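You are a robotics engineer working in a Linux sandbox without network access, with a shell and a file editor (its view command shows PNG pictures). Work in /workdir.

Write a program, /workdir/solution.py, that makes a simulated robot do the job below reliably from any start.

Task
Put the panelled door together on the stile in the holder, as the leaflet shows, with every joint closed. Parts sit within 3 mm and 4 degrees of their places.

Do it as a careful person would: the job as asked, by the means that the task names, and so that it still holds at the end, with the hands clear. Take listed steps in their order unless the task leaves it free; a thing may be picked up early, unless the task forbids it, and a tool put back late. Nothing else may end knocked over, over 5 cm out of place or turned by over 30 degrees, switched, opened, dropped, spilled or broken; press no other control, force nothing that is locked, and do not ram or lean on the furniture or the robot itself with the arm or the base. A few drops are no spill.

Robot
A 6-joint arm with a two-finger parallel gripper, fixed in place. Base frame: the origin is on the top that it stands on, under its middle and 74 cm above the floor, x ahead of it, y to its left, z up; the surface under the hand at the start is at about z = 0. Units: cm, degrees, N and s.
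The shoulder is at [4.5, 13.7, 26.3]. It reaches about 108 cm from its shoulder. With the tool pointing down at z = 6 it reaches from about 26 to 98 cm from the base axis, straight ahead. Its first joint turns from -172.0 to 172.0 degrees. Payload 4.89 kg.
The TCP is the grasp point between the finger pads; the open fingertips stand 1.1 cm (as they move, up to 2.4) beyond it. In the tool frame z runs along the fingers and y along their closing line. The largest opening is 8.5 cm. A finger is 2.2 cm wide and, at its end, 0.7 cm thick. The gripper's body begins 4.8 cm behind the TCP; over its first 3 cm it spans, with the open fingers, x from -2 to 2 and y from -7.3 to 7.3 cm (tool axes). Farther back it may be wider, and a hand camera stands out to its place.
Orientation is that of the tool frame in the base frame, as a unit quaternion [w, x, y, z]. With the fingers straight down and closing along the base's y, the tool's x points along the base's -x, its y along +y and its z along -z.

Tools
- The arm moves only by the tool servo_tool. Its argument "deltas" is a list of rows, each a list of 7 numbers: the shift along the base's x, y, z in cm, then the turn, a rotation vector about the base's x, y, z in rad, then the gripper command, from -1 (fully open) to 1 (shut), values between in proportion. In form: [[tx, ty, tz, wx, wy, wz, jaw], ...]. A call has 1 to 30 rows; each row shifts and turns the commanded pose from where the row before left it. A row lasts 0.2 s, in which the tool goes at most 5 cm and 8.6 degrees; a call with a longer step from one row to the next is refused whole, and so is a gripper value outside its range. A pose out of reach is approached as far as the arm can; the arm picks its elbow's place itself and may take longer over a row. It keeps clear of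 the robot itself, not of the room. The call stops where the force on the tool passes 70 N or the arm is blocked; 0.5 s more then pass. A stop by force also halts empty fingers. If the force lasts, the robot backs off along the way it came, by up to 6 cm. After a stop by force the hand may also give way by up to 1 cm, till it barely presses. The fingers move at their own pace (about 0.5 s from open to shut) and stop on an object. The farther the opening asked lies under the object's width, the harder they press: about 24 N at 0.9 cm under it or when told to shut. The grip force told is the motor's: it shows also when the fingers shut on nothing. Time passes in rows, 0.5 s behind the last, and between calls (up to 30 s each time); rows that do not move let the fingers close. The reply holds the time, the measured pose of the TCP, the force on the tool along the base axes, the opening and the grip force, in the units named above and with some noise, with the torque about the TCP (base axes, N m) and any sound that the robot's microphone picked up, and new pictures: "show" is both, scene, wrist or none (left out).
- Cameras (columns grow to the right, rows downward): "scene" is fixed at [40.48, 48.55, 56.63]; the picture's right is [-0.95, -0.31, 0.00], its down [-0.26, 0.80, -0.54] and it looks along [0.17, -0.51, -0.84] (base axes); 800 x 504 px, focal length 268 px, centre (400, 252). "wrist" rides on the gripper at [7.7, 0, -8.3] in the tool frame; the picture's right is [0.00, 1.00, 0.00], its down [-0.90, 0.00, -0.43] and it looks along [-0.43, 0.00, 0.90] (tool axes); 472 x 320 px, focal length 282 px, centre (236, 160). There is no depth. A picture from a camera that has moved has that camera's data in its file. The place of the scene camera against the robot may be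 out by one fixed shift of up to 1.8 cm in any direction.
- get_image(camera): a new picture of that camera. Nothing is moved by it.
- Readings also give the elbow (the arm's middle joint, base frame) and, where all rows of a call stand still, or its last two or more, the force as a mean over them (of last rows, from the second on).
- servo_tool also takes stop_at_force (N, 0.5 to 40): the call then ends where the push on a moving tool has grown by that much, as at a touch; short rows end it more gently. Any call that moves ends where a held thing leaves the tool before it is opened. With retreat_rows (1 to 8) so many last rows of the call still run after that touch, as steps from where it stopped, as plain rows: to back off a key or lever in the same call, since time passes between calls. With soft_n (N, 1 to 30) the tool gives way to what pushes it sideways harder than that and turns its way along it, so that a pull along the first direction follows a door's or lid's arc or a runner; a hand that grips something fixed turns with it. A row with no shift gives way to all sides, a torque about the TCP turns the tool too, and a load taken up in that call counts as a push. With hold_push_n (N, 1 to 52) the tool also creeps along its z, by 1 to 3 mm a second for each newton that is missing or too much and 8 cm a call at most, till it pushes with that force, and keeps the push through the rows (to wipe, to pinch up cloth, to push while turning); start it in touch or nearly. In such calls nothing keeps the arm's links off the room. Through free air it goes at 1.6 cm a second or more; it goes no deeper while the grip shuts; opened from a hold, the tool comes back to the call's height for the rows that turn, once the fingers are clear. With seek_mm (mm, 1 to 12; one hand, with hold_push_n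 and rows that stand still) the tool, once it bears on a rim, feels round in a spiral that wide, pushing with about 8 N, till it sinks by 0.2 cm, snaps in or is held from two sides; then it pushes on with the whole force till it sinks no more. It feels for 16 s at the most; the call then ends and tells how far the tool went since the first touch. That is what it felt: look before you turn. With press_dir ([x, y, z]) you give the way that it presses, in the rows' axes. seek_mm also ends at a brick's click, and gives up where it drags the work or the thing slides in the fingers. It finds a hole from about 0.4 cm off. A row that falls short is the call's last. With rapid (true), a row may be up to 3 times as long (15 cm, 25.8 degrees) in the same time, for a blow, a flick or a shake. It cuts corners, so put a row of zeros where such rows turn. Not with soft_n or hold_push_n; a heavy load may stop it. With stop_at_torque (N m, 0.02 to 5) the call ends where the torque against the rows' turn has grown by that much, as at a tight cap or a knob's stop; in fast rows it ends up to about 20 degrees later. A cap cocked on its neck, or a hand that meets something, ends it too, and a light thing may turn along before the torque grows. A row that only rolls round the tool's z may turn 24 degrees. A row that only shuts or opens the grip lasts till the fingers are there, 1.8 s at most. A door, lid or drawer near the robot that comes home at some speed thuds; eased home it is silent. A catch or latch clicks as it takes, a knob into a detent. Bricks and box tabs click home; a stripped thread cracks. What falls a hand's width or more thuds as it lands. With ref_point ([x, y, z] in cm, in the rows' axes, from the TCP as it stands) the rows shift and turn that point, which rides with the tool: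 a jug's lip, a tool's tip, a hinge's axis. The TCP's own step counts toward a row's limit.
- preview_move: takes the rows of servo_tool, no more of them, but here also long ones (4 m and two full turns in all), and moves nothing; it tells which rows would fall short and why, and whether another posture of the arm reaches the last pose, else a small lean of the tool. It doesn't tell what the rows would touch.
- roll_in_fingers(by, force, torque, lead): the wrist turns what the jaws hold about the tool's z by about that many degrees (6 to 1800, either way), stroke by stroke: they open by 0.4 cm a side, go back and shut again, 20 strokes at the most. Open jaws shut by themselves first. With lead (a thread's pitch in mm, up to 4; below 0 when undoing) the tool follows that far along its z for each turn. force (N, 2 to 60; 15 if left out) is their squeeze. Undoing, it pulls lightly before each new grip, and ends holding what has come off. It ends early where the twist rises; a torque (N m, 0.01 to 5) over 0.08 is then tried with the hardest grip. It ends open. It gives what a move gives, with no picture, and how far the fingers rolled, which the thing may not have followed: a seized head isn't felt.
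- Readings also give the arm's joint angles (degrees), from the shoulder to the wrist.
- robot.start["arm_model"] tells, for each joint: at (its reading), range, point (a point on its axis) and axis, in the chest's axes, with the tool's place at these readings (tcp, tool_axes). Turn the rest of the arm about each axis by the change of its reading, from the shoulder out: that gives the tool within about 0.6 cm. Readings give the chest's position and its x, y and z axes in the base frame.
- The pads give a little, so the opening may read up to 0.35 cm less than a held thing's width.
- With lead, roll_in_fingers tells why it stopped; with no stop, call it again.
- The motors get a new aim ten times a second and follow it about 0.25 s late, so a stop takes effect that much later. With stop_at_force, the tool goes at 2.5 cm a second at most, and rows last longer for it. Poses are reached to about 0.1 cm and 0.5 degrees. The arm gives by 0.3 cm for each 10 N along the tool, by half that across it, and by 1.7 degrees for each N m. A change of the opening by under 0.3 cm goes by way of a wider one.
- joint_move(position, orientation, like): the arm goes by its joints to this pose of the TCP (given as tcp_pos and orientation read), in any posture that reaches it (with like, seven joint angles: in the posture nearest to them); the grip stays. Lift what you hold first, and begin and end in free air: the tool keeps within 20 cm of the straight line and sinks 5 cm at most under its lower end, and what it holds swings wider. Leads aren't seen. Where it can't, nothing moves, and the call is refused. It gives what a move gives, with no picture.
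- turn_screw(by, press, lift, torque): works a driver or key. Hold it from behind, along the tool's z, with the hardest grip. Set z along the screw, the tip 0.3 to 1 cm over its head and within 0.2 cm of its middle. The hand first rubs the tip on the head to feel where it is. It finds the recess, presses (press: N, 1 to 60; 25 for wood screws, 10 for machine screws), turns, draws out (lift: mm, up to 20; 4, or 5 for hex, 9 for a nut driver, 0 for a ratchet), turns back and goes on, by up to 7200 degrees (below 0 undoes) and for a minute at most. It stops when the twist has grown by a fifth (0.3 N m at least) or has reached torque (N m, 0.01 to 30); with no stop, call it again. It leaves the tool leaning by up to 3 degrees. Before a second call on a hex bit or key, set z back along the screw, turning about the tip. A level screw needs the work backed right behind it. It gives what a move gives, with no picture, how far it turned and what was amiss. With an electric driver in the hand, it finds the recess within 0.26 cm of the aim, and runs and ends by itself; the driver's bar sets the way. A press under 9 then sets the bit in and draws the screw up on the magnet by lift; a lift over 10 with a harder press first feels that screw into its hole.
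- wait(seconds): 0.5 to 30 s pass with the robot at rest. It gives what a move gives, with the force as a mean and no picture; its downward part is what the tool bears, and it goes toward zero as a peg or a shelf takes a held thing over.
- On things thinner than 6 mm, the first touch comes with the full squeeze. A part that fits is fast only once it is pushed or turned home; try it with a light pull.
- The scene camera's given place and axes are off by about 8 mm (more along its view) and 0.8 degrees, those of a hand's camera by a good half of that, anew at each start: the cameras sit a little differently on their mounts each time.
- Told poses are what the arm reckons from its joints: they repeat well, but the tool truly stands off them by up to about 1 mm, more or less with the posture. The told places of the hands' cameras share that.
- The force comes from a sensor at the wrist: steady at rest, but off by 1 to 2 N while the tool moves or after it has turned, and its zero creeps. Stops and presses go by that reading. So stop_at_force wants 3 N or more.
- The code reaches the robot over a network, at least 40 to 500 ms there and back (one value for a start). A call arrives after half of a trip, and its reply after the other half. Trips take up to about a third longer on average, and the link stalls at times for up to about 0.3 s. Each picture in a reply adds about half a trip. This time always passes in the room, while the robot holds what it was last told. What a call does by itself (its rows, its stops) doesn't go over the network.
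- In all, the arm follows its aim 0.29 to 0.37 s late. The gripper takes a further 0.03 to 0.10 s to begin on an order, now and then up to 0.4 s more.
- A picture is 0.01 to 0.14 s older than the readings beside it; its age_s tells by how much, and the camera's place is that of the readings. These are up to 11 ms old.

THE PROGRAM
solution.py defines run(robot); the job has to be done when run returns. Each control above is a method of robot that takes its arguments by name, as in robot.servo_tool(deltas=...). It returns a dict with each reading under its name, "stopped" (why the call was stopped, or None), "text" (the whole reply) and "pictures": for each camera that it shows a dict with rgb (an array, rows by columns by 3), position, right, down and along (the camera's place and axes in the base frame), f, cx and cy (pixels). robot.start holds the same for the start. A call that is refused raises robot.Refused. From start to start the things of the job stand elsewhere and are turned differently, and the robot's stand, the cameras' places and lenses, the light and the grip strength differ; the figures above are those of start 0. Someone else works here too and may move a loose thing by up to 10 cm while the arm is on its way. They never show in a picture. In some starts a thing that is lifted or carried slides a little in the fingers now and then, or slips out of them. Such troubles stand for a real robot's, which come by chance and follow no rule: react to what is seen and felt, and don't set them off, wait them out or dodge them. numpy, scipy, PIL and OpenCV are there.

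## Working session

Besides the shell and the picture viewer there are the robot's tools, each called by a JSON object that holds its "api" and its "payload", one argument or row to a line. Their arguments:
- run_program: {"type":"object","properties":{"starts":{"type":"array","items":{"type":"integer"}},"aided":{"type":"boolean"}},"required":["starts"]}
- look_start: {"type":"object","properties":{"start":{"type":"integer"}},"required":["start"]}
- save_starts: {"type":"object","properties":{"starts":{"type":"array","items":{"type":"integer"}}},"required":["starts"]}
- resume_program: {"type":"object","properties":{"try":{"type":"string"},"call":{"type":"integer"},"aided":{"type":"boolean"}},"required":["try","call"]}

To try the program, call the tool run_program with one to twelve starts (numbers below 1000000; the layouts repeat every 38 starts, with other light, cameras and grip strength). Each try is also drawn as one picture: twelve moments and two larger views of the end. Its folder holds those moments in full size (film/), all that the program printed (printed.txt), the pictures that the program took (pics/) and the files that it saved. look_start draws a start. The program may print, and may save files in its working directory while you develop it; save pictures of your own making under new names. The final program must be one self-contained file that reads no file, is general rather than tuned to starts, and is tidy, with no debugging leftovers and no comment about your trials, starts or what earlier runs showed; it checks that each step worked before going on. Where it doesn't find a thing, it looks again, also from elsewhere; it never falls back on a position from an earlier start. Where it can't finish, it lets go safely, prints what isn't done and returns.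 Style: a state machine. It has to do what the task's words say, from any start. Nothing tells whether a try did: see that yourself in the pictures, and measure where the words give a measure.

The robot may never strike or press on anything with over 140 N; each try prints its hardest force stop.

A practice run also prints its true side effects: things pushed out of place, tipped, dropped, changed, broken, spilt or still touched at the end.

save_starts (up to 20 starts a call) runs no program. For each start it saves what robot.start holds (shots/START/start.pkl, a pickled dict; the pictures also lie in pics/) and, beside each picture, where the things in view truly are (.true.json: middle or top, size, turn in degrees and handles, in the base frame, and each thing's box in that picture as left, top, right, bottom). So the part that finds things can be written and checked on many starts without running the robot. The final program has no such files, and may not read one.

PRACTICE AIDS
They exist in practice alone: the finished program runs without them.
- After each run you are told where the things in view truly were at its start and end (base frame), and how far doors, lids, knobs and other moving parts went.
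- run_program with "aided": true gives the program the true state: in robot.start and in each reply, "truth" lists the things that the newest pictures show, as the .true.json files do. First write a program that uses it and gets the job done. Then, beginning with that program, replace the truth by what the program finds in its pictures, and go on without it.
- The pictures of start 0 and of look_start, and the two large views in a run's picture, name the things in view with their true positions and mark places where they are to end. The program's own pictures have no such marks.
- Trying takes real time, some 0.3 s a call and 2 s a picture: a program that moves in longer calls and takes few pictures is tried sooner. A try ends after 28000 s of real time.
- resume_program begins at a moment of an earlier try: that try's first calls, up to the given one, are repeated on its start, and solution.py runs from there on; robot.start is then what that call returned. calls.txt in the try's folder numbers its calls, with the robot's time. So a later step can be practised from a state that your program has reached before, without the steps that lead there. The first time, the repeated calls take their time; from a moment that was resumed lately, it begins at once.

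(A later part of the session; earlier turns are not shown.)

```bash
cd /workdir && cat src/j_join.py src/k_rescue.py
```

```text
# ---------------------------------------------------------------------------------------------
# Making the joints, by touch
# ---------------------------------------------------------------------------------------------

TENON = 2.0
SLOT_DEPTH = HOLDER_TOP + 2 - SEAT
SLIDE = 2.0  # room left for a part that has slid in the fingers
CREEP, BACK_OFF = 0.12, 4


class Joiner:
    """Brings the held part into its place, the goal."""

    def __init__(self, hand, goal, posture=1):
        self.hand, self.arm, self.goal, self.posture = hand, hand.arm, goal, posture
        self.along, self.through = hand.bench.holder[:3, :2].T

    @property
    def height(self):
        return self.arm.tool[2, 3]

    @property
    def beyond(self):
        """The direction through the door in which the fingers point."""
        return np.copysign(1, np.dot(self.hand.tool_for(self.goal)[:3, 2], self.through)) * self.through

    @property
    def outward(self):
        """The direction along the door that leads from its middle to the goal."""
        return np.copysign(1, np.dot(self.goal[:3, 3] - self.hand.bench.holder[:3, 3], self.along)) * self.along

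    def hover(self, frame):
        self.hand.go(self.hand.tool_for(shifted(frame, UP)), self.posture)
        self.hand.settle(self.hand.tool_for(frame))
        debug_join(self, "hover", 0)

    def gauge(self, axis, torque, force):
        """A function that gives the upward force and the torque about an axis, as shares of these limits."""
        return lambda: np.array([self.arm.force[2] / force, np.dot(self.arm.torque, axis) / torque])

    def small_steps(self, *ends):
        """Tool poses from here through the ends, between which no point of the part moves far."""
        way, points = [self.arm.aim], self.hand.held.shape.at(self.hand.hold)[0].spheres()[:, :3]
        for start, end in zip([self.arm.aim, *ends], ends):
            count = 1 + int(np.linalg.norm(apply(end, points) - apply(start, points), axis=1).max() / CREEP)
            way += [stepped(start, step_between(start, end) * (n + 1) / count) for n in range(count)]
        return way

    def advance(self, way, gauge):
        """Goes through tool poses till the load jumps. Returns the index of that pose, or 0 if the way was free."""
        loads = []
        for index, step in enumerate(way):
            self.hand.slide(step, rest=3)
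            loads.append(gauge())
            force, torque = loads[-1] - np.mean(loads[-6:-2] or loads[:1], axis=0)
            debug_gauge(self, index, force, torque)
            if force > 1 or abs(torque) > 1:
                return index
        return 0

    def creep(self, shift, gauge):
        """Shifts the part till it bears on something, and goes one step back. Returns whether it met something."""
        way = self.small_steps(shifted(self.arm.aim, shift))
        index = self.advance(way, gauge)
        self.hand.slide(way[index - 1])
        debug_join(self, "crept", index)
        return index > 0

    def feel_in(self, ends, offsets, gauge):
        """Moves the part on; wherever it bears on something, it backs off and tries the offsets in turn."""
        way, tried = self.small_steps(*ends), 0
        while tried < len(offsets):
            steps = [offsets[tried] @ step for step in way]
            index = self.advance(steps, gauge)
            if not index:
                debug_join(self, "felt in", tried)
                return
            got_further = tried > 0 and index > BACK_OFF + 2
            back = max(index - BACK_OFF, 0) if got_further or not tried else 0
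            self.hand.slide(steps[back], rest=1)
            way, tried = (steps[back:], 1) if got_further else (way[back:], tried + 1)
        raise Trouble(f"the {self.hand.held.shape.name} does not find its way in")

    def rub(self, stride, count, dither):
        """Moves on stride by stride under a light push, to and fro against sticking. Returns how far the part dropped."""
        base, top = self.arm.aim, self.height
        for _ in range(count + 3):
            before, caught = self.height, top - self.height > 0.15
            self.arm.aim = base = shifted(base, (self.height - base[2, 3]) * UP)
            rows = [shifted(base, (not caught) * stride * n / 8 + dither * np.sin(n * np.pi / 4)) for n in range(1, 9)]
            self.hand.check(self.arm.send(rows, hold_push_n=4, press_dir=[0, 0, -1]))
            base = rows[-1]
            if caught and before - self.height < 0.05:
                break
        debug_join(self, "rub", _)
        self.arm.relax()
        return top - self.height

    def seat(self):
        """Pushes the part down as far as it goes, giving way to the joint wherever it binds."""
        for _ in range(6):
            before = self.height
            self.hand.touch(-4 * UP, 9, pace=0.2)
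            self.arm.relax()
            if before - self.height < 0.05:
                break
        debug_join(self, "seat", _)

    def first_stile(self):
        """One end goes in first, wiped across the slot till it drops; the rest follows like a scissor blade."""
        hand, foot = self.hand, self.goal[:3, 3] + 17.5 * self.along - 2 * UP
        tilted = shifted(turned(self.goal, self.through, 4.5, foot), 0.6 * self.through - SLIDE * self.along)
        self.hover(shifted(tilted, (SLOT_DEPTH + SLIDE) * UP))
        if not self.creep(-(SLIDE + 1) * UP, self.gauge(self.through, 7, 1.8)):
            raise Trouble("the stile does not meet the holder")
        start = shifted(self.arm.aim, -0.6 * self.through)
        turns = [self.arm.aim] + [shifted(start, 0.35 * (-1) ** n * (n < 6) * self.through - 0.12 * n * UP) for n in range(7)]
        hand.check(self.arm.send([row for a, b in zip(turns, turns[1:]) for row in between(a, b, 0.1)]))
        hand.shift(-0.5 * UP, pace=CREEP)
        debug_join(self, "wiped", 0)
        if not hand.touch(2 * SLIDE * self.along, 8, pace=0.1):
            raise Trouble("the stile's end does not drop into the holder")
        debug_join(self, "wall", 0)
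        hand.slide(turned(shifted(self.arm.aim, 0.08 * self.along), self.through, -4.5, foot + 0.6 * UP), pace=0.06)
        debug_join(self, "level", 0)
        self.seat()
        hand.release()

    def rail(self):
        """The tenon is set on a lip of the stile, rubbed across it into the groove, and along that into the mortise."""
        hand, beyond, inward = self.hand, self.beyond, -self.outward
        self.hover(shifted(self.goal, (TENON + 1.5) * UP + 0.6 * inward + 0.55 * beyond))
        above = self.arm.aim
        for tried in range(3):
            if hand.touch(-2.1 * UP, 3) and self.height > above[2, 3] - 1.85:
                break
            hand.slide(shifted(above, -0.6 * tried * beyond))
            hand.shift(-0.6 * beyond)
        lip = self.height
        if not 0.4 < self.rub(-0.08 * beyond, 20, 0.25 * inward) < 1.3:
            raise Trouble("the rail does not find the groove")
        self.rub(-0.15 * inward, 7, 0.1 * inward)
        self.seat()
        if lip - self.height < TENON - 0.6:
            raise Trouble("the rail does not find the mortise")
        hand.release()

    def panel(self):
        """The panel passes between the rails' upper tenons and finds their grooves, one corner after the other."""
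        hand, arm, outward = self.hand, self.arm, self.outward
        width, slope = 2 * hand.held.shape.boxes[0].half[0], np.cross(UP, outward)
        self.hover(shifted(self.goal, (12 + GROOVE_DEPTH + TENON + SLIDE) * UP))
        gauge = self.gauge(slope, 25, 1.6)
        self.feel_in([shifted(arm.aim, -(SLIDE + 0.5) * UP)], [pose(place=x * outward) for x in to_and_fro(0.25, 7)], gauge)
        inner_corner = self.goal[:3, 3] - width / 2 * outward + 7.5 * UP
        tilted = shifted(turned(arm.aim, slope, np.degrees(0.75 / width), inner_corner), 0.15 * outward)
        upright = shifted(arm.aim, -(TENON + 0.75) * UP)
        offsets = [pose(place=y * self.through) for y in to_and_fro(0.13, 4)]
        offsets += [turned(np.eye(4), UP, np.degrees(y / width), self.goal[:3, 3]) for y in to_and_fro(0.15, 5)]
        self.feel_in([tilted, shifted(tilted, -(TENON + 0.1) * UP)], offsets, gauge)
        hand.slide(upright, pace=0.1)
        self.seat()
        hand.release(7)

    def closing_stile(self):
        """The groove is hung on the tenons one after the other, as deep as the finger under the stile allows."""
        hand, arm, beyond = self.hand, self.arm, self.beyond
        outward, slope = self.goal[:3, 0], np.cross(UP, self.goal[:3, 0])
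        first, middle = apply(self.goal, [(END_MORTISE, 0, 0), (MIDDLE_MORTISE, 0, 0)])
        tilted = turned(shifted(self.goal, TENON * UP + SLIDE * outward), slope, 4.4, first)
        self.hover(shifted(tilted, 0.6 * UP - 0.75 * beyond))
        on_first = self.gauge(unit(np.cross(UP, first - arm.sensor)), 20, 4)
        if not self.creep(-1.1 * UP, on_first):
            hand.shift(0.5 * UP)
        hand.shift(0.25 * UP)
        self.feel_in([shifted(arm.aim, -0.65 * UP)], [pose(place=0.14 * n * beyond) for n in range(13)], on_first)
        on_floor = self.creep(-0.9 * UP, on_first)
        hand.shift(0.15 * UP)
        if not (on_floor and self.creep(-(2 * SLIDE + 0.5) * outward, self.gauge(UP, 18, 4))):
            raise Trouble("the first tenon is not in the stile's groove")
        twists = [turned(np.eye(4), UP, twist, first) for twist in to_and_fro(0.6, 4)]
        self.feel_in([turned(arm.aim, slope, -2.4, first)], twists, self.gauge(level(first - arm.sensor), 14, 4))
        hand.shift(0.1 * UP)
        twists = [turned(np.eye(4), UP, twist, (first + middle) / 2) for twist in to_and_fro(0.35, 6)]
        self.feel_in([turned(arm.aim, slope, -2, first)], twists, self.gauge(arm.tool[:3, 2], 14, 8))
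        hand.held = None
        arm.set_gap(hand.held_gap + 0.5)
        hand.shift(0.2 * UP, rest=4)
        hand.shift(-3.5 * beyond, pace=0.15)
        hand.slide(arm.aim @ pose(place=-3 * UP))

    def press(self, shape, x, start=4):
        """Presses on the top of the set part with shut fingertips. Returns how far it stands above its place there."""
        hand, arm = self.hand, self.arm
        top = apply(self.goal, x * EX) + max(part.half[2] for part in shape.boxes) * UP
        leans, sides = np.array(list(itertools.product(to_and_fro(15, 3), (1, -1)))).T
        tools = np.array([pressing(top + start * UP, UP, side * self.along, lean, 0) for lean, side in zip(leans, sides)])
        arm.open_to(0)
        joints, room = hand.planner().rate_strokes(tools, [(2 - start) * UP])
        cost = np.where(room < 0, np.inf, np.abs(leans) / 4 + travel(arm.joints, joints) / 60 + strain(joints))
        if np.isinf(cost.min()):
            raise Trouble(f"the top of the {shape.name} is out of reach")
        above = tools[cost.argmin()]
        hand.go(above, np.sign(joints[cost.argmin(), 4]))
        hand.settle(above)
        hand.touch(-(start + 1.5) * UP, 15, pace=0.2)
        excess = self.height - above[2, 3] + start
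        debug("press", x, excess, leans[cost.argmin()])
        hand.slide(above)
        return excess

    def work_home(self, excess, depth, way):
        """After a press that left the part standing high: grips it from there and rubs it into its joints."""
        hand, arm = self.hand, self.arm
        above = arm.aim
        arm.open_to(4.5)
        hand.shift((excess - depth - 4) * UP, pace=0.3, stop_at_force=6)
        arm.open_to(2.2)
        arm.open_to(0)
        lifted, resting = shifted(arm.aim, 0.3 * UP), self.height
        for shift in to_and_fro(0.1, 3):
            eased_off = shifted(lifted, (0.3 + shift) * way)
            hand.slide(shifted(arm.aim, (lifted[2, 3] - arm.aim[2, 3]) * UP))
            hand.check(arm.send([shifted(eased_off, 0.2 * np.sin(n * np.pi / 3) * np.cross(UP, way)) for n in range(19)]))
            hand.touch(-0.9 * UP, 4)
            debug("  g probe", shift, resting - self.height)
            if resting - self.height > 0.3:
                break
        self.seat()
        arm.open_to(3.2)
        hand.slide(above, pace=1.0)


# ---------------------------------------------------------------------------------------------
# Getting at parts that lie badly
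# ---------------------------------------------------------------------------------------------

ANY_GRASP = {RAIL: ((1.75, 0.8), to_and_fro(15, 3), to_and_fro(2.3, 2)),
             STILE: ((1.75, 0.8), to_and_fro(15, 3), to_and_fro(2.6, 3))}
DRAG_GAP, SCOOP_GAP, SCOOP_SLOPE = 7.5, 5.5, 60


def length_of(part):
    return EX if part.shape is STILE else UP


def remoteness(start, end):
    """A measure of the way between two poses, in which 4 degrees count as much as 1 cm."""
    return np.linalg.norm(step_between(start, end) * [1, 1, 1, 14, 14, 14])


class Rescuer:
    def __init__(self, hand):
        self.hand, self.arm, self.bench = hand, hand.arm, hand.bench

    def relay(self, part, useful=lambda spot: True, roll=0):
        """Takes a rail or stile to an open spot within easy reach; rolled by 45 degrees, it comes to lie flat there.

        Returns whether there was a way to do so.
        """
        def awkwardness(spot):
            pointing = abs(spot[:3, :3] @ length_of(part) @ level(spot[:3, 3]))
            return abs(np.linalg.norm(spot[:2, 3]) - 55) / 10 - 2 * pointing + np.linalg.norm(spot[:3, 3] - part.place) / 30

        grasps = grasps_for(part, *ANY_GRASP[part.shape])
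        spots = [spot for spot in self.bench.free_spots(part, 4, 180) if remoteness(spot, part.pose) > 8]
        for spot in sorted(spots, key=awkwardness)[:80]:
            goal = spot @ pose(rotation(length_of(part), roll))
            plan = self.hand.plan_transfer(part, grasps, [goal], (APPROACH, 0))
            if plan and useful(spot):
                self.hand.take(part, plan)
                self.hand.lay(goal)
                return True
        return False

    def upend(self, stile, goals, stroke):
        """A stile goes into the holder only if it is gripped across its thickness, so a flat one is first stood on
        its end. Returns the Plan to set it from there, or None."""
        hand, leaning = self.hand, ((1.75,), (45, 52, 38), (0,))
        across_width, across_thickness = grasps_for(stile, *leaning), grasps_for(Part(STILE, np.eye(4)), *leaning)
        ends = [self.bench.free_spots(Part(STILE, stile.pose @ pose(rotation(UP, way))), 3, 180) for way in (90, -90)]
        for spot in itertools.islice(itertools.chain(*zip(*ends)), 500):
            first = hand.plan_transfer(stile, across_width, [spot], (APPROACH, 0))
            second = first and hand.plan_transfer(stile, across_thickness, goals, stroke, spot)
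            if second:
                hand.take(stile, first)
                hand.lay(spot)
                stile.pose, stile.askew = spot, True
                self.bench.loose.append(stile)
                return second
        return None

    def drag(self, part, goal):
        """Presses on a part with the fingertips and draws it over the bench. Returns whether there was a way to do so."""
        hand, arm, start = self.hand, self.arm, self.bench.resting(part, part.place)
        if not self.bench.can_slide(part, start, goal):
            return False
        planner, across = hand.planner(DRAG_GAP, without=part), np.cross(part.up, length_of(part))
        way = [shifted(frame, (part.place[2] - start[2, 3]) * UP) for frame in [start] + between(start, goal, 2)]
        way = np.array([shifted(way[0], 5 * UP), *way, goal, shifted(goal, 6 * UP)])
        for lean, ahead in itertools.product(to_and_fro(15, 3), (across, -across)):
            tools = way @ pressing(part.half_height * part.up, part.up, ahead, lean, DRAG_GAP)
            joints, room = planner.rate(tools)
            if room.min() > 0.3 and np.abs(np.diff(joints, axis=0)).max() < 45:
                arm.open_to(DRAG_GAP)
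                hand.go(tools[0])
                hand.touch(-7 * UP, 3, pace=0.2)
                arm.wipe(tools[-2], 6)
                hand.shift(6 * UP)
                return True
        return False

    def drag_clear(self, part):
        """Draws a part into the open. Returns whether there was a way to do so."""
        spots = [spot for spot in self.bench.free_spots(part, 3, 15) if remoteness(spot, part.pose) > 5]
        return any(self.drag(part, spot) for spot in spots[:80])

    def scoop_way(self, spot, grasp):
        """Tool poses that wedge the lower finger under a panel at a backstop and tilt it up; and the tilted pose."""
        out = spot[:3, 2]
        foot = spot[:3, 3] - (PANEL_HEIGHT / 2 + BACKSTOP_GAP) * out - 0.7 * UP

        def at(radius, slope):
            return foot + radius * heading(slope)[:2] @ [out, UP]

        tilted = pose(axes_from(at(1, SCOOP_SLOPE) - foot, spot[:3, 0]), at(PANEL_HEIGHT / 2 + 0.25, SCOOP_SLOPE))
        last = tilted @ grasp.pose
        tip = apply(last, [-1.1 * np.sign(last[2, 0].round(2)), np.copysign(SCOOP_GAP / 2, -last[2, 1]), fingertip(SCOOP_GAP)])
        tip -= np.dot(tip - foot, spot[:3, 0]) * spot[:3, 0]
        radius = np.linalg.norm(tip - foot)
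        arc = np.linspace((PANEL_HEIGHT - 1.2, 1.7), (radius, np.degrees(np.arcsin((tip - foot)[2] / radius))), 40)
        return np.array([shifted(last, at(*place) - tip) for place in [(PANEL_HEIGHT + 4, 1.2), *arc]]), tilted

    def scoop(self, panel, spot, plan):
        hand, arm, (way, tilted) = self.hand, self.arm, self.scoop_way(spot, plan.grasp)
        arm.open_to(SCOOP_GAP)
        hand.go(shifted(way[0], 5 * UP), plan.taking)
        hand.settle(shifted(way[0], UP))
        hand.touch(-2 * UP, 3, pace=0.06)
        hand.shift(0.03 * UP)
        hand.touch(way[1, :3, 3] - way[0, :3, 3], 12, pace=0.15)
        hand.check(arm.send(between(arm.aim, way[6], 0.2) + list(way[7:])))
        panel.pose = tilted
        hand.grip(panel, plan.grasp)

    def ways_to_scoop(self, panel, goals, stroke):
        """For the nearest backstops: the panel's pose, its pose at the backstop and the Plan to set it from there."""
        planner = self.hand.planner(SCOOP_GAP, without=panel)
        grasps = grasps_for(Part(panel.shape, np.eye(4)), (5,), (0, 8, -8, 15, -15), (0,))
        starts = [panel.pose @ turn for turn in (np.eye(4), *HALF_TURN.values())]
        pairs = [(min(starts, key=lambda start: remoteness(start, spot)), spot) for spot in self.bench.backstops(panel)]
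        for start, spot in sorted(pairs, key=lambda pair: remoteness(*pair)):
            for grasp in grasps:
                way, tilted = self.scoop_way(spot, grasp)
                plan = self.hand.plan_transfer(panel, [grasp], goals, stroke, tilted)
                tools = [shifted(tool, 0.5 * UP) for tool in way[::4]] + [shifted(way[0], 5 * UP)]
                joints, room = planner.rate(tools, plan.taking if plan else 1)
                if plan and room.min() > 0 and np.ptp(joints, axis=0).max() < 90:
                    yield start, spot, plan
                    break

    def raise_panel(self, panel, goals, stroke):
        """A flat panel is too wide for the fingers. If it lies at a backstop, it is tilted up and gripped, and the
        Plan to set it is returned; else it is drawn toward one, if need be by way of an open spot."""
        ways = list(self.ways_to_scoop(panel, goals, stroke))
        for panel.pose, spot, plan in ways:
            debug("backstop", spot[:3, 3], remoteness(panel.pose, spot))
            if remoteness(panel.pose, spot) < 2.8:
                self.scoop(panel, shifted(spot, apply(inverse(spot), panel.place)[0] * spot[:3, 0]), plan)
                return plan
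            if self.drag(panel, spot):
                return None
        detours = itertools.product(self.bench.free_spots(panel, 1, 90)[:150], [spot for _, spot, _ in ways[::2]])
        for via, spot in sorted(detours, key=lambda pair: remoteness(panel.pose, pair[0]) + remoteness(*pair))[:400]:
            if self.bench.can_slide(panel, via, spot) and self.drag(panel, via):
                return None
        if not self.drag_clear(panel):
            raise Trouble(f"the arm cannot get at the {panel.shape.name}")
        return None
```

```bash
cd /workdir && cat src/l_job.py; cat dev/rec.py dev/dbg.py dev/x_drop.py
```

```text
# ---------------------------------------------------------------------------------------------
# The job
# ---------------------------------------------------------------------------------------------

ATTEMPTS = 16
HOME = (-0.5, 0.28)  # how far above its place the top of a part may be felt


@dataclass
class Method:
    """How a kind of part is joined."""
    join: callable
    stroke: tuple  # from and to which height above its place it is lowered
    grasps: tuple  # the depths, leans and shifts of its grasps
    press_at: tuple  # where along it the fingertips press it home
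    regrip: tuple  # how deep it is gripped again if it stands high, and along which axis it is then worked


@dataclass
class Step:
    """One part of the leaflet, with its place in the door's frame and the half turns that it may have there."""
    name: str
    shape: Shape
    place: tuple
    turns: str
    method: Method


STILE_LEANS = (0, 15, -15, 30, -30, 38, 45, 52)
RAIL_LEANS = (45, 37, 53, 30, 60, 22, 15, -30, -22, -15)
INTO_HOLDER = Method(Joiner.first_stile, (7, 0), ((1.75,), STILE_LEANS, (0, 2, -2, 5, -5, 8, -8)), (0, 15, -15), (1.5, EX))
INTO_MORTISE = Method(Joiner.rail, (5, 0), ((1.75,), RAIL_LEANS, (0, 2, -2)), (0,), (4, EX))
INTO_GROOVES = Method(Joiner.panel, (18, 0), ((5,), (0, 15, -15, 22, 30), (0, 1.5, -1.5)), (0,), (5, EY))
ONTO_TENONS = Method(Joiner.closing_stile, (5, 2.2), ((1.1,), STILE_LEANS, (-2.5, -5, -8, 7.5)),
                     (MIDDLE_MORTISE, END_MORTISE, -END_MORTISE), (2, EX))
STEPS = [
    Step("first stile", STILE, (0, 0, 0), "-", INTO_HOLDER),
    Step("middle rail", RAIL, (MIDDLE_MORTISE, 0, 8), "-xyz", INTO_MORTISE),
    Step("end rail by the short panel", RAIL, (END_MORTISE, 0, 8), "yz", INTO_MORTISE),
    Step("end rail by the long panel", RAIL, (-END_MORTISE, 0, 8), "-x", INTO_MORTISE),
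    Step("long panel", LONG_PANEL, (-6, 0, 7.95), "-z", INTO_GROOVES),
    Step("short panel", SHORT_PANEL, (9.5, 0, 7.95), "-z", INTO_GROOVES),
    Step("closing stile", STILE, (0, 0, 16), "x", ONTO_TENONS),
]


class Job:
    """A state machine. Each state is a method that returns the next one; Trouble in a state leads to recover.

    find_holder -> survey -> choose -> take -> join -> press -> choose ... -> withdraw
    Parts that lie badly go from choose through rearrange, scoop or upend.
    """

    def __init__(self, robot):
        self.bench = Bench()
        self.hand = Hand(robot, self.bench)
        self.surveyor, self.rescuer = Surveyor(self.hand), Rescuer(self.hand)
        self.step = self.part = self.plan = None
        self.origins = {}
        self.checked = set()
        self.attempts = collections.Counter()

    def run(self):
        state = self.find_holder
        while state:
            debug_state(self, state)
            try:
                state = state()
            except Trouble as trouble:
                print(f"{state.__name__}: {trouble}")
                debug("TROUBLE", trouble)
                state = None if state == self.withdraw else self.again(self.recover)
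        left = [step.name for step in STEPS if step.name not in self.checked]
        print(f"Not done: {', '.join(left)}." if left else "The door is together, and every joint was felt closed.")

    def again(self, state):
        """The given state, unless the next part has taken too many attempts."""
        self.attempts[len(self.bench.fitted)] += 1
        return state if self.attempts[len(self.bench.fitted)] < ATTEMPTS else self.withdraw

    @property
    def goals(self):
        bench = self.bench
        door = shifted(bench.holder @ HALF_TURN["z"], SEAT * UP) if bench.door is None else bench.door
        return [door @ pose(place=self.step.place) @ HALF_TURN.get(turn, np.eye(4)) for turn in self.step.turns]

    def plan_for(self, part, start=None):
        method = self.step.method
        return self.hand.plan_transfer(part, grasps_for(part, *method.grasps), self.goals, method.stroke, start)

    def candidates(self):
        """The loose parts that are, or may be, the one for this step, each read as far as it can be."""
        step, surveyor = self.step, self.surveyor
        if step.shape is RAIL:
            twin = step.name == "middle rail"
            return [rail for rail in surveyor.read_rails() if not rail.read or rail.grooves[-1] == twin]
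        if step.shape is STILE:
            stiles = [stile for stile in self.bench.loose_of(STILE) if not stile.lies_flat] or self.bench.loose_of(STILE)
            for stile in stiles:
                surveyor.read_stile(stile)
            return stiles
        surveyor.look_in_rack()
        return self.bench.loose_of(step.shape)

    def find_holder(self):
        self.surveyor.find_holder()
        self.surveyor.find_leaflet()
        return self.survey

    def survey(self):
        self.surveyor.survey()
        return self.choose

    def choose(self):
        """Picks the next step of the leaflet, the part for it, and the way to get that part."""
        bench = self.bench
        self.step = next((step for step in STEPS if step.name not in self.checked), None)
        self.part = max((part for part in bench.loose if part.askew), key=lambda part: part.place[2], default=None)
        if self.step is None:
            return self.withdraw
        if self.part:
            return self.rearrange
        if self.step.name in bench.fitted:
            return self.press
        parts = self.candidates()
        if not parts:
            return self.feel_for_part
        self.part = min(parts, key=lambda part: (not part.read, np.linalg.norm(part.place)))
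        if self.part.shape in PANELS and self.part.lies_flat:
            return self.scoop
        if self.step is STEPS[0] and self.part.lies_flat and self.part.read:
            return self.upend
        options = [(part, self.plan_for(part)) for part in parts if part.read or part.shape in PANELS]
        options = [(part, plan) for part, plan in options if plan]
        if not options:
            return self.rearrange
        self.part, self.plan = min(options, key=lambda option: option[1].cost)
        return self.take

    def rearrange(self):
        """Moves a part that lies askew, cannot be read or cannot be taken straight to the door."""
        part, rescuer = self.part, self.rescuer
        if part.shape in PANELS:
            moved = part.askew and rescuer.drag_clear(part)
        elif part.shape is STILE and not part.lies_flat and (self.bench.fitted or not (part.read or part.askew)):
            moved = rescuer.relay(part, roll=45)
        else:
            moved = rescuer.relay(part, lambda spot: not part.read or self.plan_for(part, spot)) or rescuer.drag_clear(part)
        if not moved:
            raise Trouble(f"the arm cannot get at the {part.shape.name}")
        return self.again(self.survey)

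    def scoop(self):
        self.plan = self.rescuer.raise_panel(self.part, self.goals, self.step.method.stroke)
        return self.join if self.plan else self.again(self.survey)

    def upend(self):
        for stile in self.bench.loose_of(STILE):
            self.part, self.plan = stile, stile.read and self.rescuer.upend(stile, self.goals, self.step.method.stroke)
            if self.plan:
                return self.take
        if not any(self.rescuer.relay(stile) for stile in self.bench.loose_of(STILE)):
            raise Trouble("the arm cannot get at a stile")
        return self.again(self.survey)

    def feel_for_part(self):
        """A part that is nowhere to be seen may have slipped into its place."""
        step = self.step
        if step.name in self.origins:
            excess = Joiner(self.hand, self.goals[0]).press(step.shape, 0, start=step.method.stroke[0])
            if excess > HOME[0]:
                self.bench.fitted[step.name] = Part(step.shape, shifted(self.goals[0], excess * UP))
                return self.press
        raise Trouble(f"the {step.name} was not found")

    def take(self):
        self.origins[self.step.name] = self.part.pose
        self.hand.take(self.part, self.plan)
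        return self.join

    def join(self):
        self.step.method.join(Joiner(self.hand, self.plan.goal, self.plan.setting))
        self.bench.fitted[self.step.name] = Part(self.step.shape, shifted(self.plan.goal, UP))
        return self.press

    def press(self):
        """Presses the set part home, and feels by its height that its joints are closed."""
        bench, step, goal = self.bench, self.step, self.goals[0]
        joiner, (first, *others), (depth, axis) = Joiner(self.hand, goal), step.method.press_at, step.method.regrip
        for side in (1, -1, 1, -1, 0):
            excess = joiner.press(step.shape, first)
            if excess < HOME[0]:
                del bench.fitted[step.name]
                raise Trouble(f"the {step.name} is not in its place")
            if excess < HOME[1] and all(HOME[0] < joiner.press(step.shape, x) < HOME[1] for x in others):
                bench.fitted[step.name].pose = goal
                return self.accept
            if side and excess >= HOME[1]:
                joiner.work_home(excess, depth, side * goal[:3, :3] @ axis)
        raise Trouble(f"the {step.name} does not go home")

    def accept(self):
        """Ticks off a step. The first stile, as it is seen in the holder, gives the places of all other parts."""
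        if self.step is STEPS[0]:
            stile = self.bench.fitted[self.step.name]
            self.surveyor.read_stile(stile)
            if not stile.read:
                raise Trouble("the stile in the holder cannot be read")
            self.bench.door = stile.pose
        self.checked.add(self.step.name)
        self.hand.tried.clear()
        return self.choose

    def put_back(self):
        """Lifts the held part clear of the door and lays it where it came from, or in the open."""
        hand, part = self.hand, self.hand.held
        hand.arm.relax()
        clear = self.goals[0][2, 3] + self.step.method.stroke[0] + 2
        hand.arm.line(shifted(hand.arm.aim, max(clear - hand.carried[2, 3], 1) * UP), pace=0.5)
        hand.check(None)
        origin = self.origins[self.step.name] if part.shape in PANELS else part.pose
        hand.lay(next(iter(self.bench.free_spots(part, 3, 15)), origin) if part.askew else origin)

    def recover(self):
        """Frees the hand, and looks over the bench again."""
        hand, arm = self.hand, self.hand.arm
        if hand.held:
            self.put_back()
        elif arm.jaw > -1:
            arm.open_to(arm.gap + 1)
            hand.shift(6 * UP)
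        return self.survey if self.bench.holder is not None else self.find_holder

    def withdraw(self):
        """Sets down whatever is still held, and takes the hand up and away."""
        hand = self.hand
        if hand.held:
            with contextlib.suppress(Trouble):
                self.put_back()
        if hand.held:
            hand.touch(-hand.carried[2, 3] * UP, 5, pace=0.3)
            hand.release()
        hand.arm.open_to(max(hand.arm.gap + 1, 3))
        hand.arm.line(shifted(hand.arm.aim, np.clip(40 - hand.arm.aim[2, 3], 0, 15) * UP))


def run(robot):
    Job(robot).run()

import pickle as _pk, time as _time
class _Rec:
    def __init__(s, robot):
        s._r = robot; s.start = robot.start; s.Refused = robot.Refused; s.log = []; s.n = 0; s.tag=''; s.trace=[]; s.job=None; s.truth=robot.start.get('truth'); s.last=robot.start
    def __getattr__(s, name):
        f = getattr(s._r, name)
        def call(**k):
            r = f(**k); s.n += 1; s.truth=r.get('truth'); h=s.job.hand if s.job else None
            for cam, pic in (r.get('pictures') or {}).items():
                s.log.append(dict(n=s.n, tag=s.tag, cam=cam, pic=pic, truth=r.get('truth'), last={a:b for a,b in s.last.items() if a!='pictures'},
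                    **(dict(mount=h.mount,hold=h.hold.copy(),held=h.held and h.held.shape.name,holder=h.bench.holder,door=h.bench.door,part=s.job.part and s.job.part.pose.copy()) if h else {})))
            if 'tcp_pos' in r:
                s.last = {a: b for a, b in r.items() if a not in ('pictures', 'truth')}
                extra=[l.replace('the force on the tool changed by as much as was asked','force').split('; the commanded')[0] for l in r['text'].split('\n') if not l.startswith(('clock','tcp_pos','orientation','wrist_force','moment','finger_gap','gripper_force','joint','elbow','chest','mean force'))]
                tr=''
                if h and h.held and s.truth:
                    T=pose(Rotation.from_quat(np.roll(r["orientation"],-1)).as_matrix(),r["tcp_pos"]); c=(T@h.hold)[:3,3]
                    t=min(s.truth,key=lambda t:np.linalg.norm(c-t['centre'])); tr=f"true-mine(tool)={((t['centre']-c)@T[:3,:3]).round(2).tolist()} y{t['yaw']} t{t['tilt']} z{t['foot_top_z']}"
                s.trace.append(f"{s.n} t={r.get('clock')} {name[:5]} {len(k.get('deltas',[]))} {[b for a,b in k.items() if a not in ('deltas','position','orientation','like')]} p={r['tcp_pos']} F={r.get('wrist_force')} M={r.get('moment')} g={r['finger_gap']}/{r['gripper_force']} {extra or ''} {tr}".replace(', ',','))
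                if any('heard' in e or 'left' in e for e in extra): debug('EVENT',extra)
            else: s.trace.append(f"{s.n} {name} {k}")
            return r
        return call
    def save(s):
        _pk.dump(dict(start=s.start, log=s.log), open('log.pkl', 'wb')); open('trace.txt','w').write('\n'.join(s.trace)+'\n')

_L=[]; _R=[None]
def debug(*a):
    f=lambda v: str(np.round(np.asarray(v,float),2).tolist()).replace(', ',',').replace('-0.0,','0,').replace('0.0,','0,') if isinstance(v,(np.ndarray,float,np.floating)) else v
    _L.append(f"[{_R[0].n if _R[0] else 0}] "+' '.join(str(f(v)) for v in a))
    if _R[0] is None: print(_L[-1])
def _near(hand):
    T=_R[0].truth; c=hand.carried[:3,3]
    return min(T,key=lambda t:np.linalg.norm(c-t['centre'])) if T else None
def debug_truth(hand):
    t=_near(hand)
    if t: debug('  true-mine(tool)',(t['centre']-hand.carried[:3,3])@hand.arm.tool[:3,:3],t['yaw'],t['tilt'])
def debug_join(j,tag,v):
    e=step_between(j.goal,j.hand.carried); R=j.hand.bench.holder[:3,:3]; t=_near(j.hand)
    debug(tag,v,'off',e[:3]@R,np.degrees(e[3:])@R,*(['true',(t['centre']-j.goal[:3,3])@R,t['tilt']] if t else []))
_SNAP={}
def _snap(job):
    b=job.bench; P=lambda p:(p.shape.name,{k:v for k,v in vars(p).items() if k!='shape'})
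    return copy.deepcopy(dict(b={k:v for k,v in vars(b).items() if k not in ('loose','fitted')},loose=[P(p) for p in b.loose],fitted={k:P(p) for k,p in b.fitted.items()},mount=job.hand.mount,jaw=job.hand.arm.jaw,checked=job.checked,origins=job.origins))
def _restore(job,d):
    S={s.name:s for s in (RAIL,STILE,LONG_PANEL,SHORT_PANEL)}; P=lambda p:Part(S[p[0]],**p[1]); b=job.bench
    vars(b).update(d['b']); b.loose=[P(p) for p in d['loose']]; b.fitted={k:P(p) for k,p in d['fitted'].items()}; job.hand.mount=d['mount']; job.hand.arm.jaw=d['jaw']; job.checked=d.get('checked',set(b.fitted)); job.origins=d.get('origins',{})
def debug_state(job,state):
    if not job.hand.held: _SNAP[_R[0].n]=_snap(job)
    _R[0].job=job; _R[0].tag=state.__name__+' '+(job.step.name if job.step else ''); 
    debug('==',_R[0].tag,*([job.plan.cost,job.plan.taking,job.plan.setting,(job.plan.goal@job.plan.grasp.pose)[:3,2]@job.bench.holder[:3,:3]] if state.__name__=='take' else []))
def debug_where(name):
    debug('  truth',*[(t['name'][:5],t['centre'],t['yaw'],t['tilt']) for t in _R[0].truth or [] if name in t['name'] and t['centre'][2]<10])
def _finish(robot):
    robot.save(); _pk.dump(_SNAP,open('snap.pkl','wb')); open('debug.txt','w').write('\n'.join(_L)+'\n')

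_RESUME=None; _AT='choose'
def _begin(robot):
    robot=_R[0]=_Rec(robot); job=Job(robot); robot.job=job
    if _RESUME:
        import base64; _restore(job,_pk.loads(base64.b64decode(_RESUME))); job.find_holder=getattr(job,_AT)
    return robot,job

def debug_gauge(j,i,f,t):
    R=j.hand.bench.holder[:3,:3]; e=step_between(j.goal,j.hand.carried)
    debug('  g',int(f>1 or abs(t)>1),i,round(f,1),round(t,1),e[:3]@R,np.degrees(e[3:])@R)
class _Dropper:
    """practice only: opens the fingers once at a random moment of a carry"""
    def __init__(s, robot, names):
        s._r=robot; s.start=robot.start; s.Refused=robot.Refused
        s.rng=np.random.default_rng(int(abs(np.asarray(robot.start['pictures']['scene']['rgb'],float).sum())) % 99991 if robot.start.get('pictures') else _SEED)
        s.left={n:int(s.rng.integers(3,30)) for n in names(s.rng)}; s.job=None
    def __getattr__(s,name): return getattr(s._r,name)
    def servo_tool(s,deltas,**k):
        j=s.job
        if j and j.hand.held and j.step.name in s.left and not k:
            for i,row in enumerate(deltas):
                if np.linalg.norm(row[:3])>0.3 or np.linalg.norm(row[3:6])>0.03: s.left[j.step.name]-=1
                if s.left[j.step.name]<=0:
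                    del s.left[j.step.name]; jaw=1-2*(j.hand.held_gap+1.0)/FULL_GAP
                    rows=(deltas[i:i+2]+[[0]*7]*5)[:5]
                    r=s._r.servo_tool(deltas=deltas[:i][-25:]+[[*x[:6],jaw] for x in rows]) if i<=25 else (s._r.servo_tool(deltas=deltas[:i]),s._r.servo_tool(deltas=[[*x[:6],jaw] for x in rows]))[1]
                    r=s._r.servo_tool(deltas=[[0]*6+[1]]*3); debug('EVENT injected drop at',apply(inverse(j.bench.holder),r['tcp_pos']),r['finger_gap'])
                    r['stopped']='the held thing left the tool'; return r
        return s._r.servo_tool(deltas=deltas,**k)
_SEED=1
def _NAMES(rng):
    names=[s.name for s in STEPS]
    return [names[0],names[rng.integers(1,4)],names[rng.integers(4,6)]]+[names[6]]*int(rng.random()<0.5)
def run(robot):
    d=_Dropper(robot,_NAMES); robot,job=_begin(d); d.job=job
    try: job.run()
    finally: _finish(robot)
```

```bash
cd /workdir && cat dev/d.sh dev/l.sh dev/s.sh dev/tr.sh dev/r.sh; dev/l.sh 043_start25 | cut -c1-200 | head -90
```

```text
#!/bin/bash
# d.sh run from to [regex-out]
awk -F'[][]' -v a=$2 -v b=$3 '$2>=a && $2<=b' /workdir/runs/$1/debug.txt | grep -vE "${4:-agree|\]   g 0|leaning .* 0\.[0-5]|\] panel|\] groove}" | cut -c1-${5:-150}
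#!/bin/bash
for r in "$@"; do echo "--- $r"; grep -vE 'look at|\]   g |\] groove \[|\] mortise [-0-9.]* \[|== (choose|join|surv|find)|gripped|holder|before|last look|leaflet|parts|\] hold|true-mine|\] panel' /workdir/runs/$r/debug.txt; done
#!/bin/bash
# short summary
for d in /workdir/runs/$1_start*; do echo "--- $(basename $d) $(grep -o 'g=[0-9.]*/[1-9][0-9]\.[0-9]' $d/trace.txt | head -1)"; grep -E 'TROUBLE|EVENT|== (take|relay|tip|scoop|rescue)|felt in|\] press|g probe' $d/debug.txt | sed -E 's/ off .*true/ t/; s/(== take [a-z ]*[a-z]) .*/\1/; s/end rail by the/e/; s/^\[[0-9]+\] +(felt|press|g probe)/\1/; s/felt in ([0-9]+) .*/f\1/; s/press [-0-9.]+ ([-0-9.]+) .*/p\1/; s/g probe ([-0-9.]+) .*/w/; s/== take //' | tr '\n' ' ' | cut -c1-${2:-900}; echo; done
#!/bin/bash
# tr.sh run from to
awk -v a=$2 -v b=$3 '$1>=a && $1<=b' /workdir/runs/$1/trace.txt | sed -E 's/ t=[0-9.]+ servo//; s/true-mine\(tool\)//; s/stopped in //; s/: the held thing left the tool/ LEFT/; s/ \[\] / /' | cut -c1-${4:-190}
#!/bin/bash
# r.sh run call [runfile]
cd /workdir; dev/b.sh $3; python3 -c "
import pickle,base64
S=pickle.load(open('runs/$1/snap.pkl','rb')); print('_RESUME=',base64.b64encode(pickle.dumps(S[$2])))" >> solution.py
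[ -n "$AT" ] && echo "_AT='$AT'" >> solution.py; true
--- 043_start25
[16] calibrated 7 [47.4,12.06,-0.05] 1.0 0.55 [0.02,-0.01,1.05,-0.01,0.01,0.01]
[30] agree stile 1.0
[30] agree rail 0.99
[30] agree rail 0.95
[30] agree rail 0.98
[30] agree stile 1.0
[34] == take first stile 0.2 1.0 1.0 [0,0,-1.0]
[45] EVENT injected drop at [-1.42,0.54,12.14] 0.0
[46] TROUBLE the stile slipped out of the fingers
[46] == recover first stile
[61] agree rail 0.99
[61] agree rail 0.95
[61] agree rail 0.98
[61] agree stile 1.0
[63] agree rail 0.99
[63] agree rail 0.97
[63] agree rail 0.97
[63] agree stile 1.0
[65] agree rail 0.99
[65] agree rail 0.97
[65] agree rail 0.98
[65] agree stile 1.0
[67] agree rail 0.99
[67] agree rail 0.97
[67] agree rail 0.98
[67] agree stile 1.0
[70] agree rail 0.99
[70] agree rail 0.97
[70] agree rail 0.98
[70] agree stile 1.0
[72] agree rail 0.99
[72] agree rail 0.97
[72] agree rail 0.98
[72] agree stile 0.99
[74] agree rail 0.99
[74] agree rail 0.97
[74] agree rail 0.98
[74] agree stile 0.99
[76] agree rail 0.99
[76] agree rail 0.97
[76] agree rail 0.98
[76] agree stile 0.92
[76] leaning stile 4 1.0 [38.87,21.61,0.93] [0,1.0,0.01]
[76] leaning stile 6 0.19 [46.39,13.77,1.38] [0,-0.37,0.93]
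[76] leaning stile 6 0.19 [46.33,13.92,1.12] [0,-0.16,0.99]
[76] leaning stile 6 0.59 [47.14,9.75,3.84] [0,1.0,0.02]
[76] leaning stile 6 0.98 [48.73,11.11,3.86] [0,1.0,0.02]
[76] leaning stile 6 0.41 [49.4,10.36,2.89] [0,-0.01,1.0]
[76] leaning stile 5 0.27 [47.64,15.13,1.34] [0,-0.33,0.94]
[76] leaning stile 6 0.57 [49.8,12.01,3.84] [0,1.0,0.02]
[76] leaning stile 5 0.16 [50.68,17.99,1.56] [-0.01,-0.41,0.91]
[76] leaning stile 3 0.46 [76.02,68.97,5.99] [-0.01,-0.53,0.85]
[76] leaning stile 5 0.27 [47.64,15.14,1.34] [0,-0.33,0.94]
[76] leaning stile 5 0.67 [47.99,14.92,1.88] [0,1.0,0.01]
[76] == rearrange first stile
[107] agree rail 1.0
[107] agree rail 0.95
[107] agree rail 0.98
[107] agree stile 1.0
[109] agree rail 1.0
[109] agree rail 0.97
[109] agree rail 0.97
[109] agree stile 1.0
[111] agree rail 1.0
[111] agree rail 0.97
[111] agree rail 0.98
[111] agree stile 1.0
[113] agree rail 1.0
[113] agree rail 0.97
[113] agree rail 0.98
[113] agree stile 1.0
[113] agree stile 1.0
[126] == upend first stile
[145] == take first stile 10.61 1.0 -1.0 [0.62,0,-0.79]
[153] TROUBLE the fingers did not close on the stile
[153] == recover first stile
[169] agree rail 0.99
[169] agree rail 0.95
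[169] agree rail 0.97
[171] agree rail 0.99
[171] agree rail 0.97
[171] agree rail 0.97
[173] agree rail 0.99
[173] agree rail 0.97
[173] agree rail 0.98
[175] agree rail 0.99
[175] agree rail 0.97
[175] agree rail 0.98
[175] agree stile 1.0
```

```bash
cd /workdir && dev/d.sh 043_start25 113 2000 'agree|\]   g |leaning .* 0\.[0-5]|\] panel|\] groove|look at|== (choose|survey)|parts' 170 | head -90; dev/tr.sh 043_start25 138 153 200
```

```text
[115] mortise 0.07 [-0.51,-0.86,-0.0]
[117] mortise 0.09 [-0.51,-0.86,-0.0]
[124] mortise -0.19 [0.47,0.88,0.0]
[126] == upend first stile
[135] gripped 3.99
[145] == take first stile 10.61 1.0 -1.0 [0.62,0,-0.79]
[153] gripped 0.0
[153] TROUBLE the fingers did not close on the stile
[153] == recover first stile
[184] leaning stile 3 1.0 [35.92,40.09,0.68] [-0.02,1.0,-0.01]
[184] leaning stile 5 0.61 [55.52,17.77,1.07] [-0.06,0.7,-0.71]
[184] leaning stile 7 0.95 [45.41,6.55,4.06] [0,1.0,-0.01]
[184] == rearrange first stile
[192] gripped 3.99
[233] mortise 0.16 [0.98,0.19,0.0]
[236] == upend first stile
[245] gripped 3.99
[254] == take first stile 1.01 1.0 1.0 [-0.71,0,-0.71]
[263] gripped 2.01
[265] == join first stile
[270] hover 0 off [-1.81,0.59,5.18] [-0.14,4.51,-0.37] true [-1.74,0.52,5.35] 4
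[292] crept 20 off [-1.85,0.64,2.87] [-0.09,4.22,-0.32] true [-1.74,0.66,3.05] 4
[295] wiped 0 off [-1.86,0.05,1.62] [-0.43,4.63,-0.25] true [-1.81,0.03,1.85] 4
[296] wall 0 off [0.02,0.02,1.58] [-0.43,4.63,-0.25] true [0.1,-0.04,1.75] 4
[297] level 0 off [-0.09,0.04,0.09] [-0.29,0.01,-0.17] true [0.02,0.03,0.35] 1
[301] seat 1 off [-0.09,0.02,-0.14] [-0.15,-0.05,-0.11] true [-0.05,-0.04,0.05] 0
[303] == press first stile
[309] press 0 -0.02 0.0
[315] press 15 -0.02 0.0
[321] press -15 -0.03 0.0
[322] == accept first stile
[325] mortise -0.24 [-0.71,-0.7,0.0]
[337] == take middle rail 1.19 1.0 1.0 [0,-0.71,-0.71]
[346] gripped 3.99
[348] == join middle rail
[353] hover 0 off [-0.6,-0.53,3.47] [-0.16,0.29,0.24] true [-0.59,-0.54,3.45] 0
[363] rub 8 off [-0.52,0.03,1.29] [-0.01,-0.09,0.17] true [-0.44,0.02,1.25] 0
[371] rub 6 off [-0.11,0.04,0.11] [-0.05,0.01,0.13] true [-0.09,0.09,0.05] 0
[374] seat 0 off [-0.1,0.07,0.11] [0.05,0.05,0.11] true [-0.09,0.09,0.05] 0
[376] == press middle rail
[382] press 0 -0.03 0.0
[383] == accept middle rail
[383] == take end rail by the short panel 1.06 1.0 1.0 [0,0.71,-0.71]
[394] gripped 3.99
[395] TROUBLE the rail slipped out of the fingers
[395] == recover end rail by the short panel
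[423] == take end rail by the short panel 1.12 1.0 1.0 [0,0.71,-0.71]
[432] gripped 3.99
[434] == join end rail by the short panel
[434] EVENT injected drop at [28.26,-6.38,12.75] 0.0
[435] TROUBLE the rail slipped out of the fingers
[435] == recover end rail by the short panel
[463] == take end rail by the short panel 1.06 1.0 1.0 [0,0.71,-0.71]
[472] gripped 3.99
[474] == join end rail by the short panel
[478] hover 0 off [-0.64,0.45,3.49] [-0.05,0.05,-0.01] true [-0.64,0.71,3.25] 0
[488] rub 8 off [-0.62,-0.13,1.53] [0.14,-0.15,0.02] true [-0.57,0.08,1.25] 0
[497] rub 7 off [-0.07,-0.13,0.33] [0.16,0.09,0.12] true [0,0.08,0.05] 0
[500] seat 0 off [-0.09,-0.1,0.34] [0.18,0.03,-0.02] true [-0.07,0.15,0.05] 0
[502] == press end rail by the short panel
[508] press 0 -0.02 0.0
[509] == accept end rail by the short panel
[509] == take end rail by the long panel 8.11 1.0 1.0 [0,0.87,-0.5]
[519] gripped 3.99
[521] == join end rail by the long panel
[526] hover 0 off [0.65,0.62,3.48] [0.04,-0.25,0.04] true [0.66,1.0,3.15] 178
[538] rub 10 off [0.54,-0.2,1.61] [0.31,0.02,0.26] true [0.52,0.15,1.25] 178
[549] rub 9 off [-0.18,-0.21,0.57] [0.36,-0.35,0.17] true [-0.18,0.15,0.25] 178
[554] seat 1 off [-0.15,-0.23,0.45] [0.28,-0.15,0.04] true [-0.18,0.15,0.05] 178
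[556] == press end rail by the long panel
[562] press 0 -0.03 0.0
[563] == accept end rail by the long panel
[568] == take long panel 1.95 1.0 1.0 [-0.26,0,-0.97]
[576] gripped 1.41
[577] EVENT injected drop at [-32.64,-4.96,20.34] 0.0
[578] TROUBLE the long panel slipped out of the fingers
[578] == recover long panel
[606] fallen long panel 2 0.14 [26.18,-27.65,3.51] [0.31,0.41,-0.86]
[606] fallen long panel 2 -0.1 [13.35,-13.72,-2.12] [-0.76,0.65,-0.06]
[608] fallen long panel 2 0.14 [26.46,-26.8,6.62] [0.29,0.42,-0.86]
[608] fallen long panel 2 -0.1 [13.35,-13.72,-2.12] [-0.76,0.65,-0.06]
[610] fallen long panel 3 0.04 [26.36,-26.64,5.49] [0.31,0.37,-0.88]
[610] fallen long panel 5 0.02 [31.37,-7.36,6.35] [0.41,0.35,0.84]
[610] fallen long panel 2 -0.1 [13.35,-13.72,-2.12] [-0.76,0.65,-0.06]
[612] fallen long panel 6 0.09 [24.97,-13.93,-0.98] [0.01,0.37,0.93]
[612] fallen long panel 3 -0.17 [13.07,-10.83,1.33] [-0.83,0.44,-0.33]
[612] fallen long panel 4 -0.1 [27.81,-26.28,4.1] [0.19,0.4,-0.9]
[616] == take long panel 2.11 1.0 1.0 [0.26,0,-0.97]
[624] gripped 1.41
[626] == join long panel
138 30 p=[23.81,35.43,32.54] F=[1.3,1.8,-3.0] M=[0.48,0.11,0.02] g=3.99/41.9 ['hardest press of base,trunk or arm so far: 71 N','stops so far: 1'] =[0.98,-0.02,-0.58] y-95.0 t28 z[23.4,41.6]
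139 28 p=[28.84,19.86,25.57] F=[-4.7,-0.5,-2.1] M=[0.15,-0.49,0.28] g=3.99/41.5 ['hardest press of base,trunk or arm so far: 71 N','stops so far: 1'] =[1.07,0.03,-0.59] y56.0 t90 z[7.1,42.1]
140 4 p=[28.8,19.83,21.68] F=[-4.3,-0.5,-2.2] M=[0.16,-0.44,0.25] g=3.99/41.9 ['hardest press of base,trunk or arm so far: 71 N','stops so far: 1'] =[1.11,0.03,-0.61] y45.0 t90 z[3.2,38.2]
141 2 p=[28.83,19.91,21.51] F=[-4.6,-0.5,-1.9] M=[0.18,-0.49,0.27] g=3.99/42.4 ['hardest press of base,trunk or arm so far: 71 N','stops so far: 1'] =[1.05,-0.0,-0.66] y42.0 t90 z[3.1,38.1]
142 2 p=[28.81,19.92,21.57] F=[-4.8,-0.8,-2.2] M=[0.18,-0.49,0.27] g=3.99/41.7 ['hardest press of base,trunk or arm so far: 71 N','stops so far: 1'] =[1.1,0.02,-0.62] y43.0 t90 z[3.1,38.1]
143 26 [5] p=[28.83,19.86,18.47] F=[0.3,0.1,0.6] M=[0.02,0.01,-0.02] g=3.99/42.0 ['hardest press of base,trunk or arm so far: 71 N','stops so far: 1','row 19: force'] =[1.07,0.03,-0.59] y42.0 t90 z[0.
144 4 p=[28.83,19.87,18.46] F=[0.4,-0.1,0.5] M=[0.04,0.0,-0.02] g=5.25/0.1 ['hardest press of base,trunk or arm so far: 71 N','stops so far: 1'] 
145 8 p=[32.39,23.83,23.71] F=[0.2,-0.8,-0.5] M=[0.04,0.05,-0.08] g=5.25/0.1 ['hardest press of base,trunk or arm so far: 71 N','stops so far: 1'] 
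146 4 p=[32.4,23.82,23.7] F=[0.3,-0.3,-0.4] M=[0.0,0.04,-0.05] g=3.03/0.0 ['hardest press of base,trunk or arm so far: 71 N','stops so far: 1'] 
147 17 p=[19.31,24.84,18.17] F=[3.1,1.7,0.9] M=[-0.11,0.5,-0.25] g=3.03/0.1 ['hardest press of base,trunk or arm so far: 71 N','stops so far: 1'] 
148 5 p=[22.97,21.37,18.23] F=[2.3,1.9,1.3] M=[-0.1,0.45,-0.19] g=3.03/0.1 ['hardest press of base,trunk or arm so far: 71 N','stops so far: 1'] 
149 2 p=[22.99,21.46,18.19] F=[2.6,1.2,1.3] M=[-0.03,0.47,-0.15] g=3.03/0.1 ['hardest press of base,trunk or arm so far: 71 N','stops so far: 1'] 
150 2 p=[22.91,21.4,18.23] F=[2.6,1.6,1.1] M=[-0.1,0.45,-0.19] g=3.03/0.1 ['hardest press of base,trunk or arm so far: 71 N','stops so far: 1'] 
151 9 [6] p=[24.64,19.7,18.27] F=[-0.1,0.2,0.1] M=[-0.01,0.01,0.0] g=3.03/0.1 ['hardest press of base,trunk or arm so far: 71 N','stops so far: 1'] 
152 4 p=[24.72,19.68,18.27] F=[-0.3,-0.1,0.6] M=[0.05,0.03,0.03] g=2.13/0.0 ['hardest press of base,trunk or arm so far: 71 N','stops so far: 1'] 
153 4 p=[24.72,19.68,18.27] F=[0.0,0.0,0.7] M=[0.06,0.07,0.01] g=0.0/29.8 ['hardest press of base,trunk or arm so far: 71 N','stops so far: 1'] 
```

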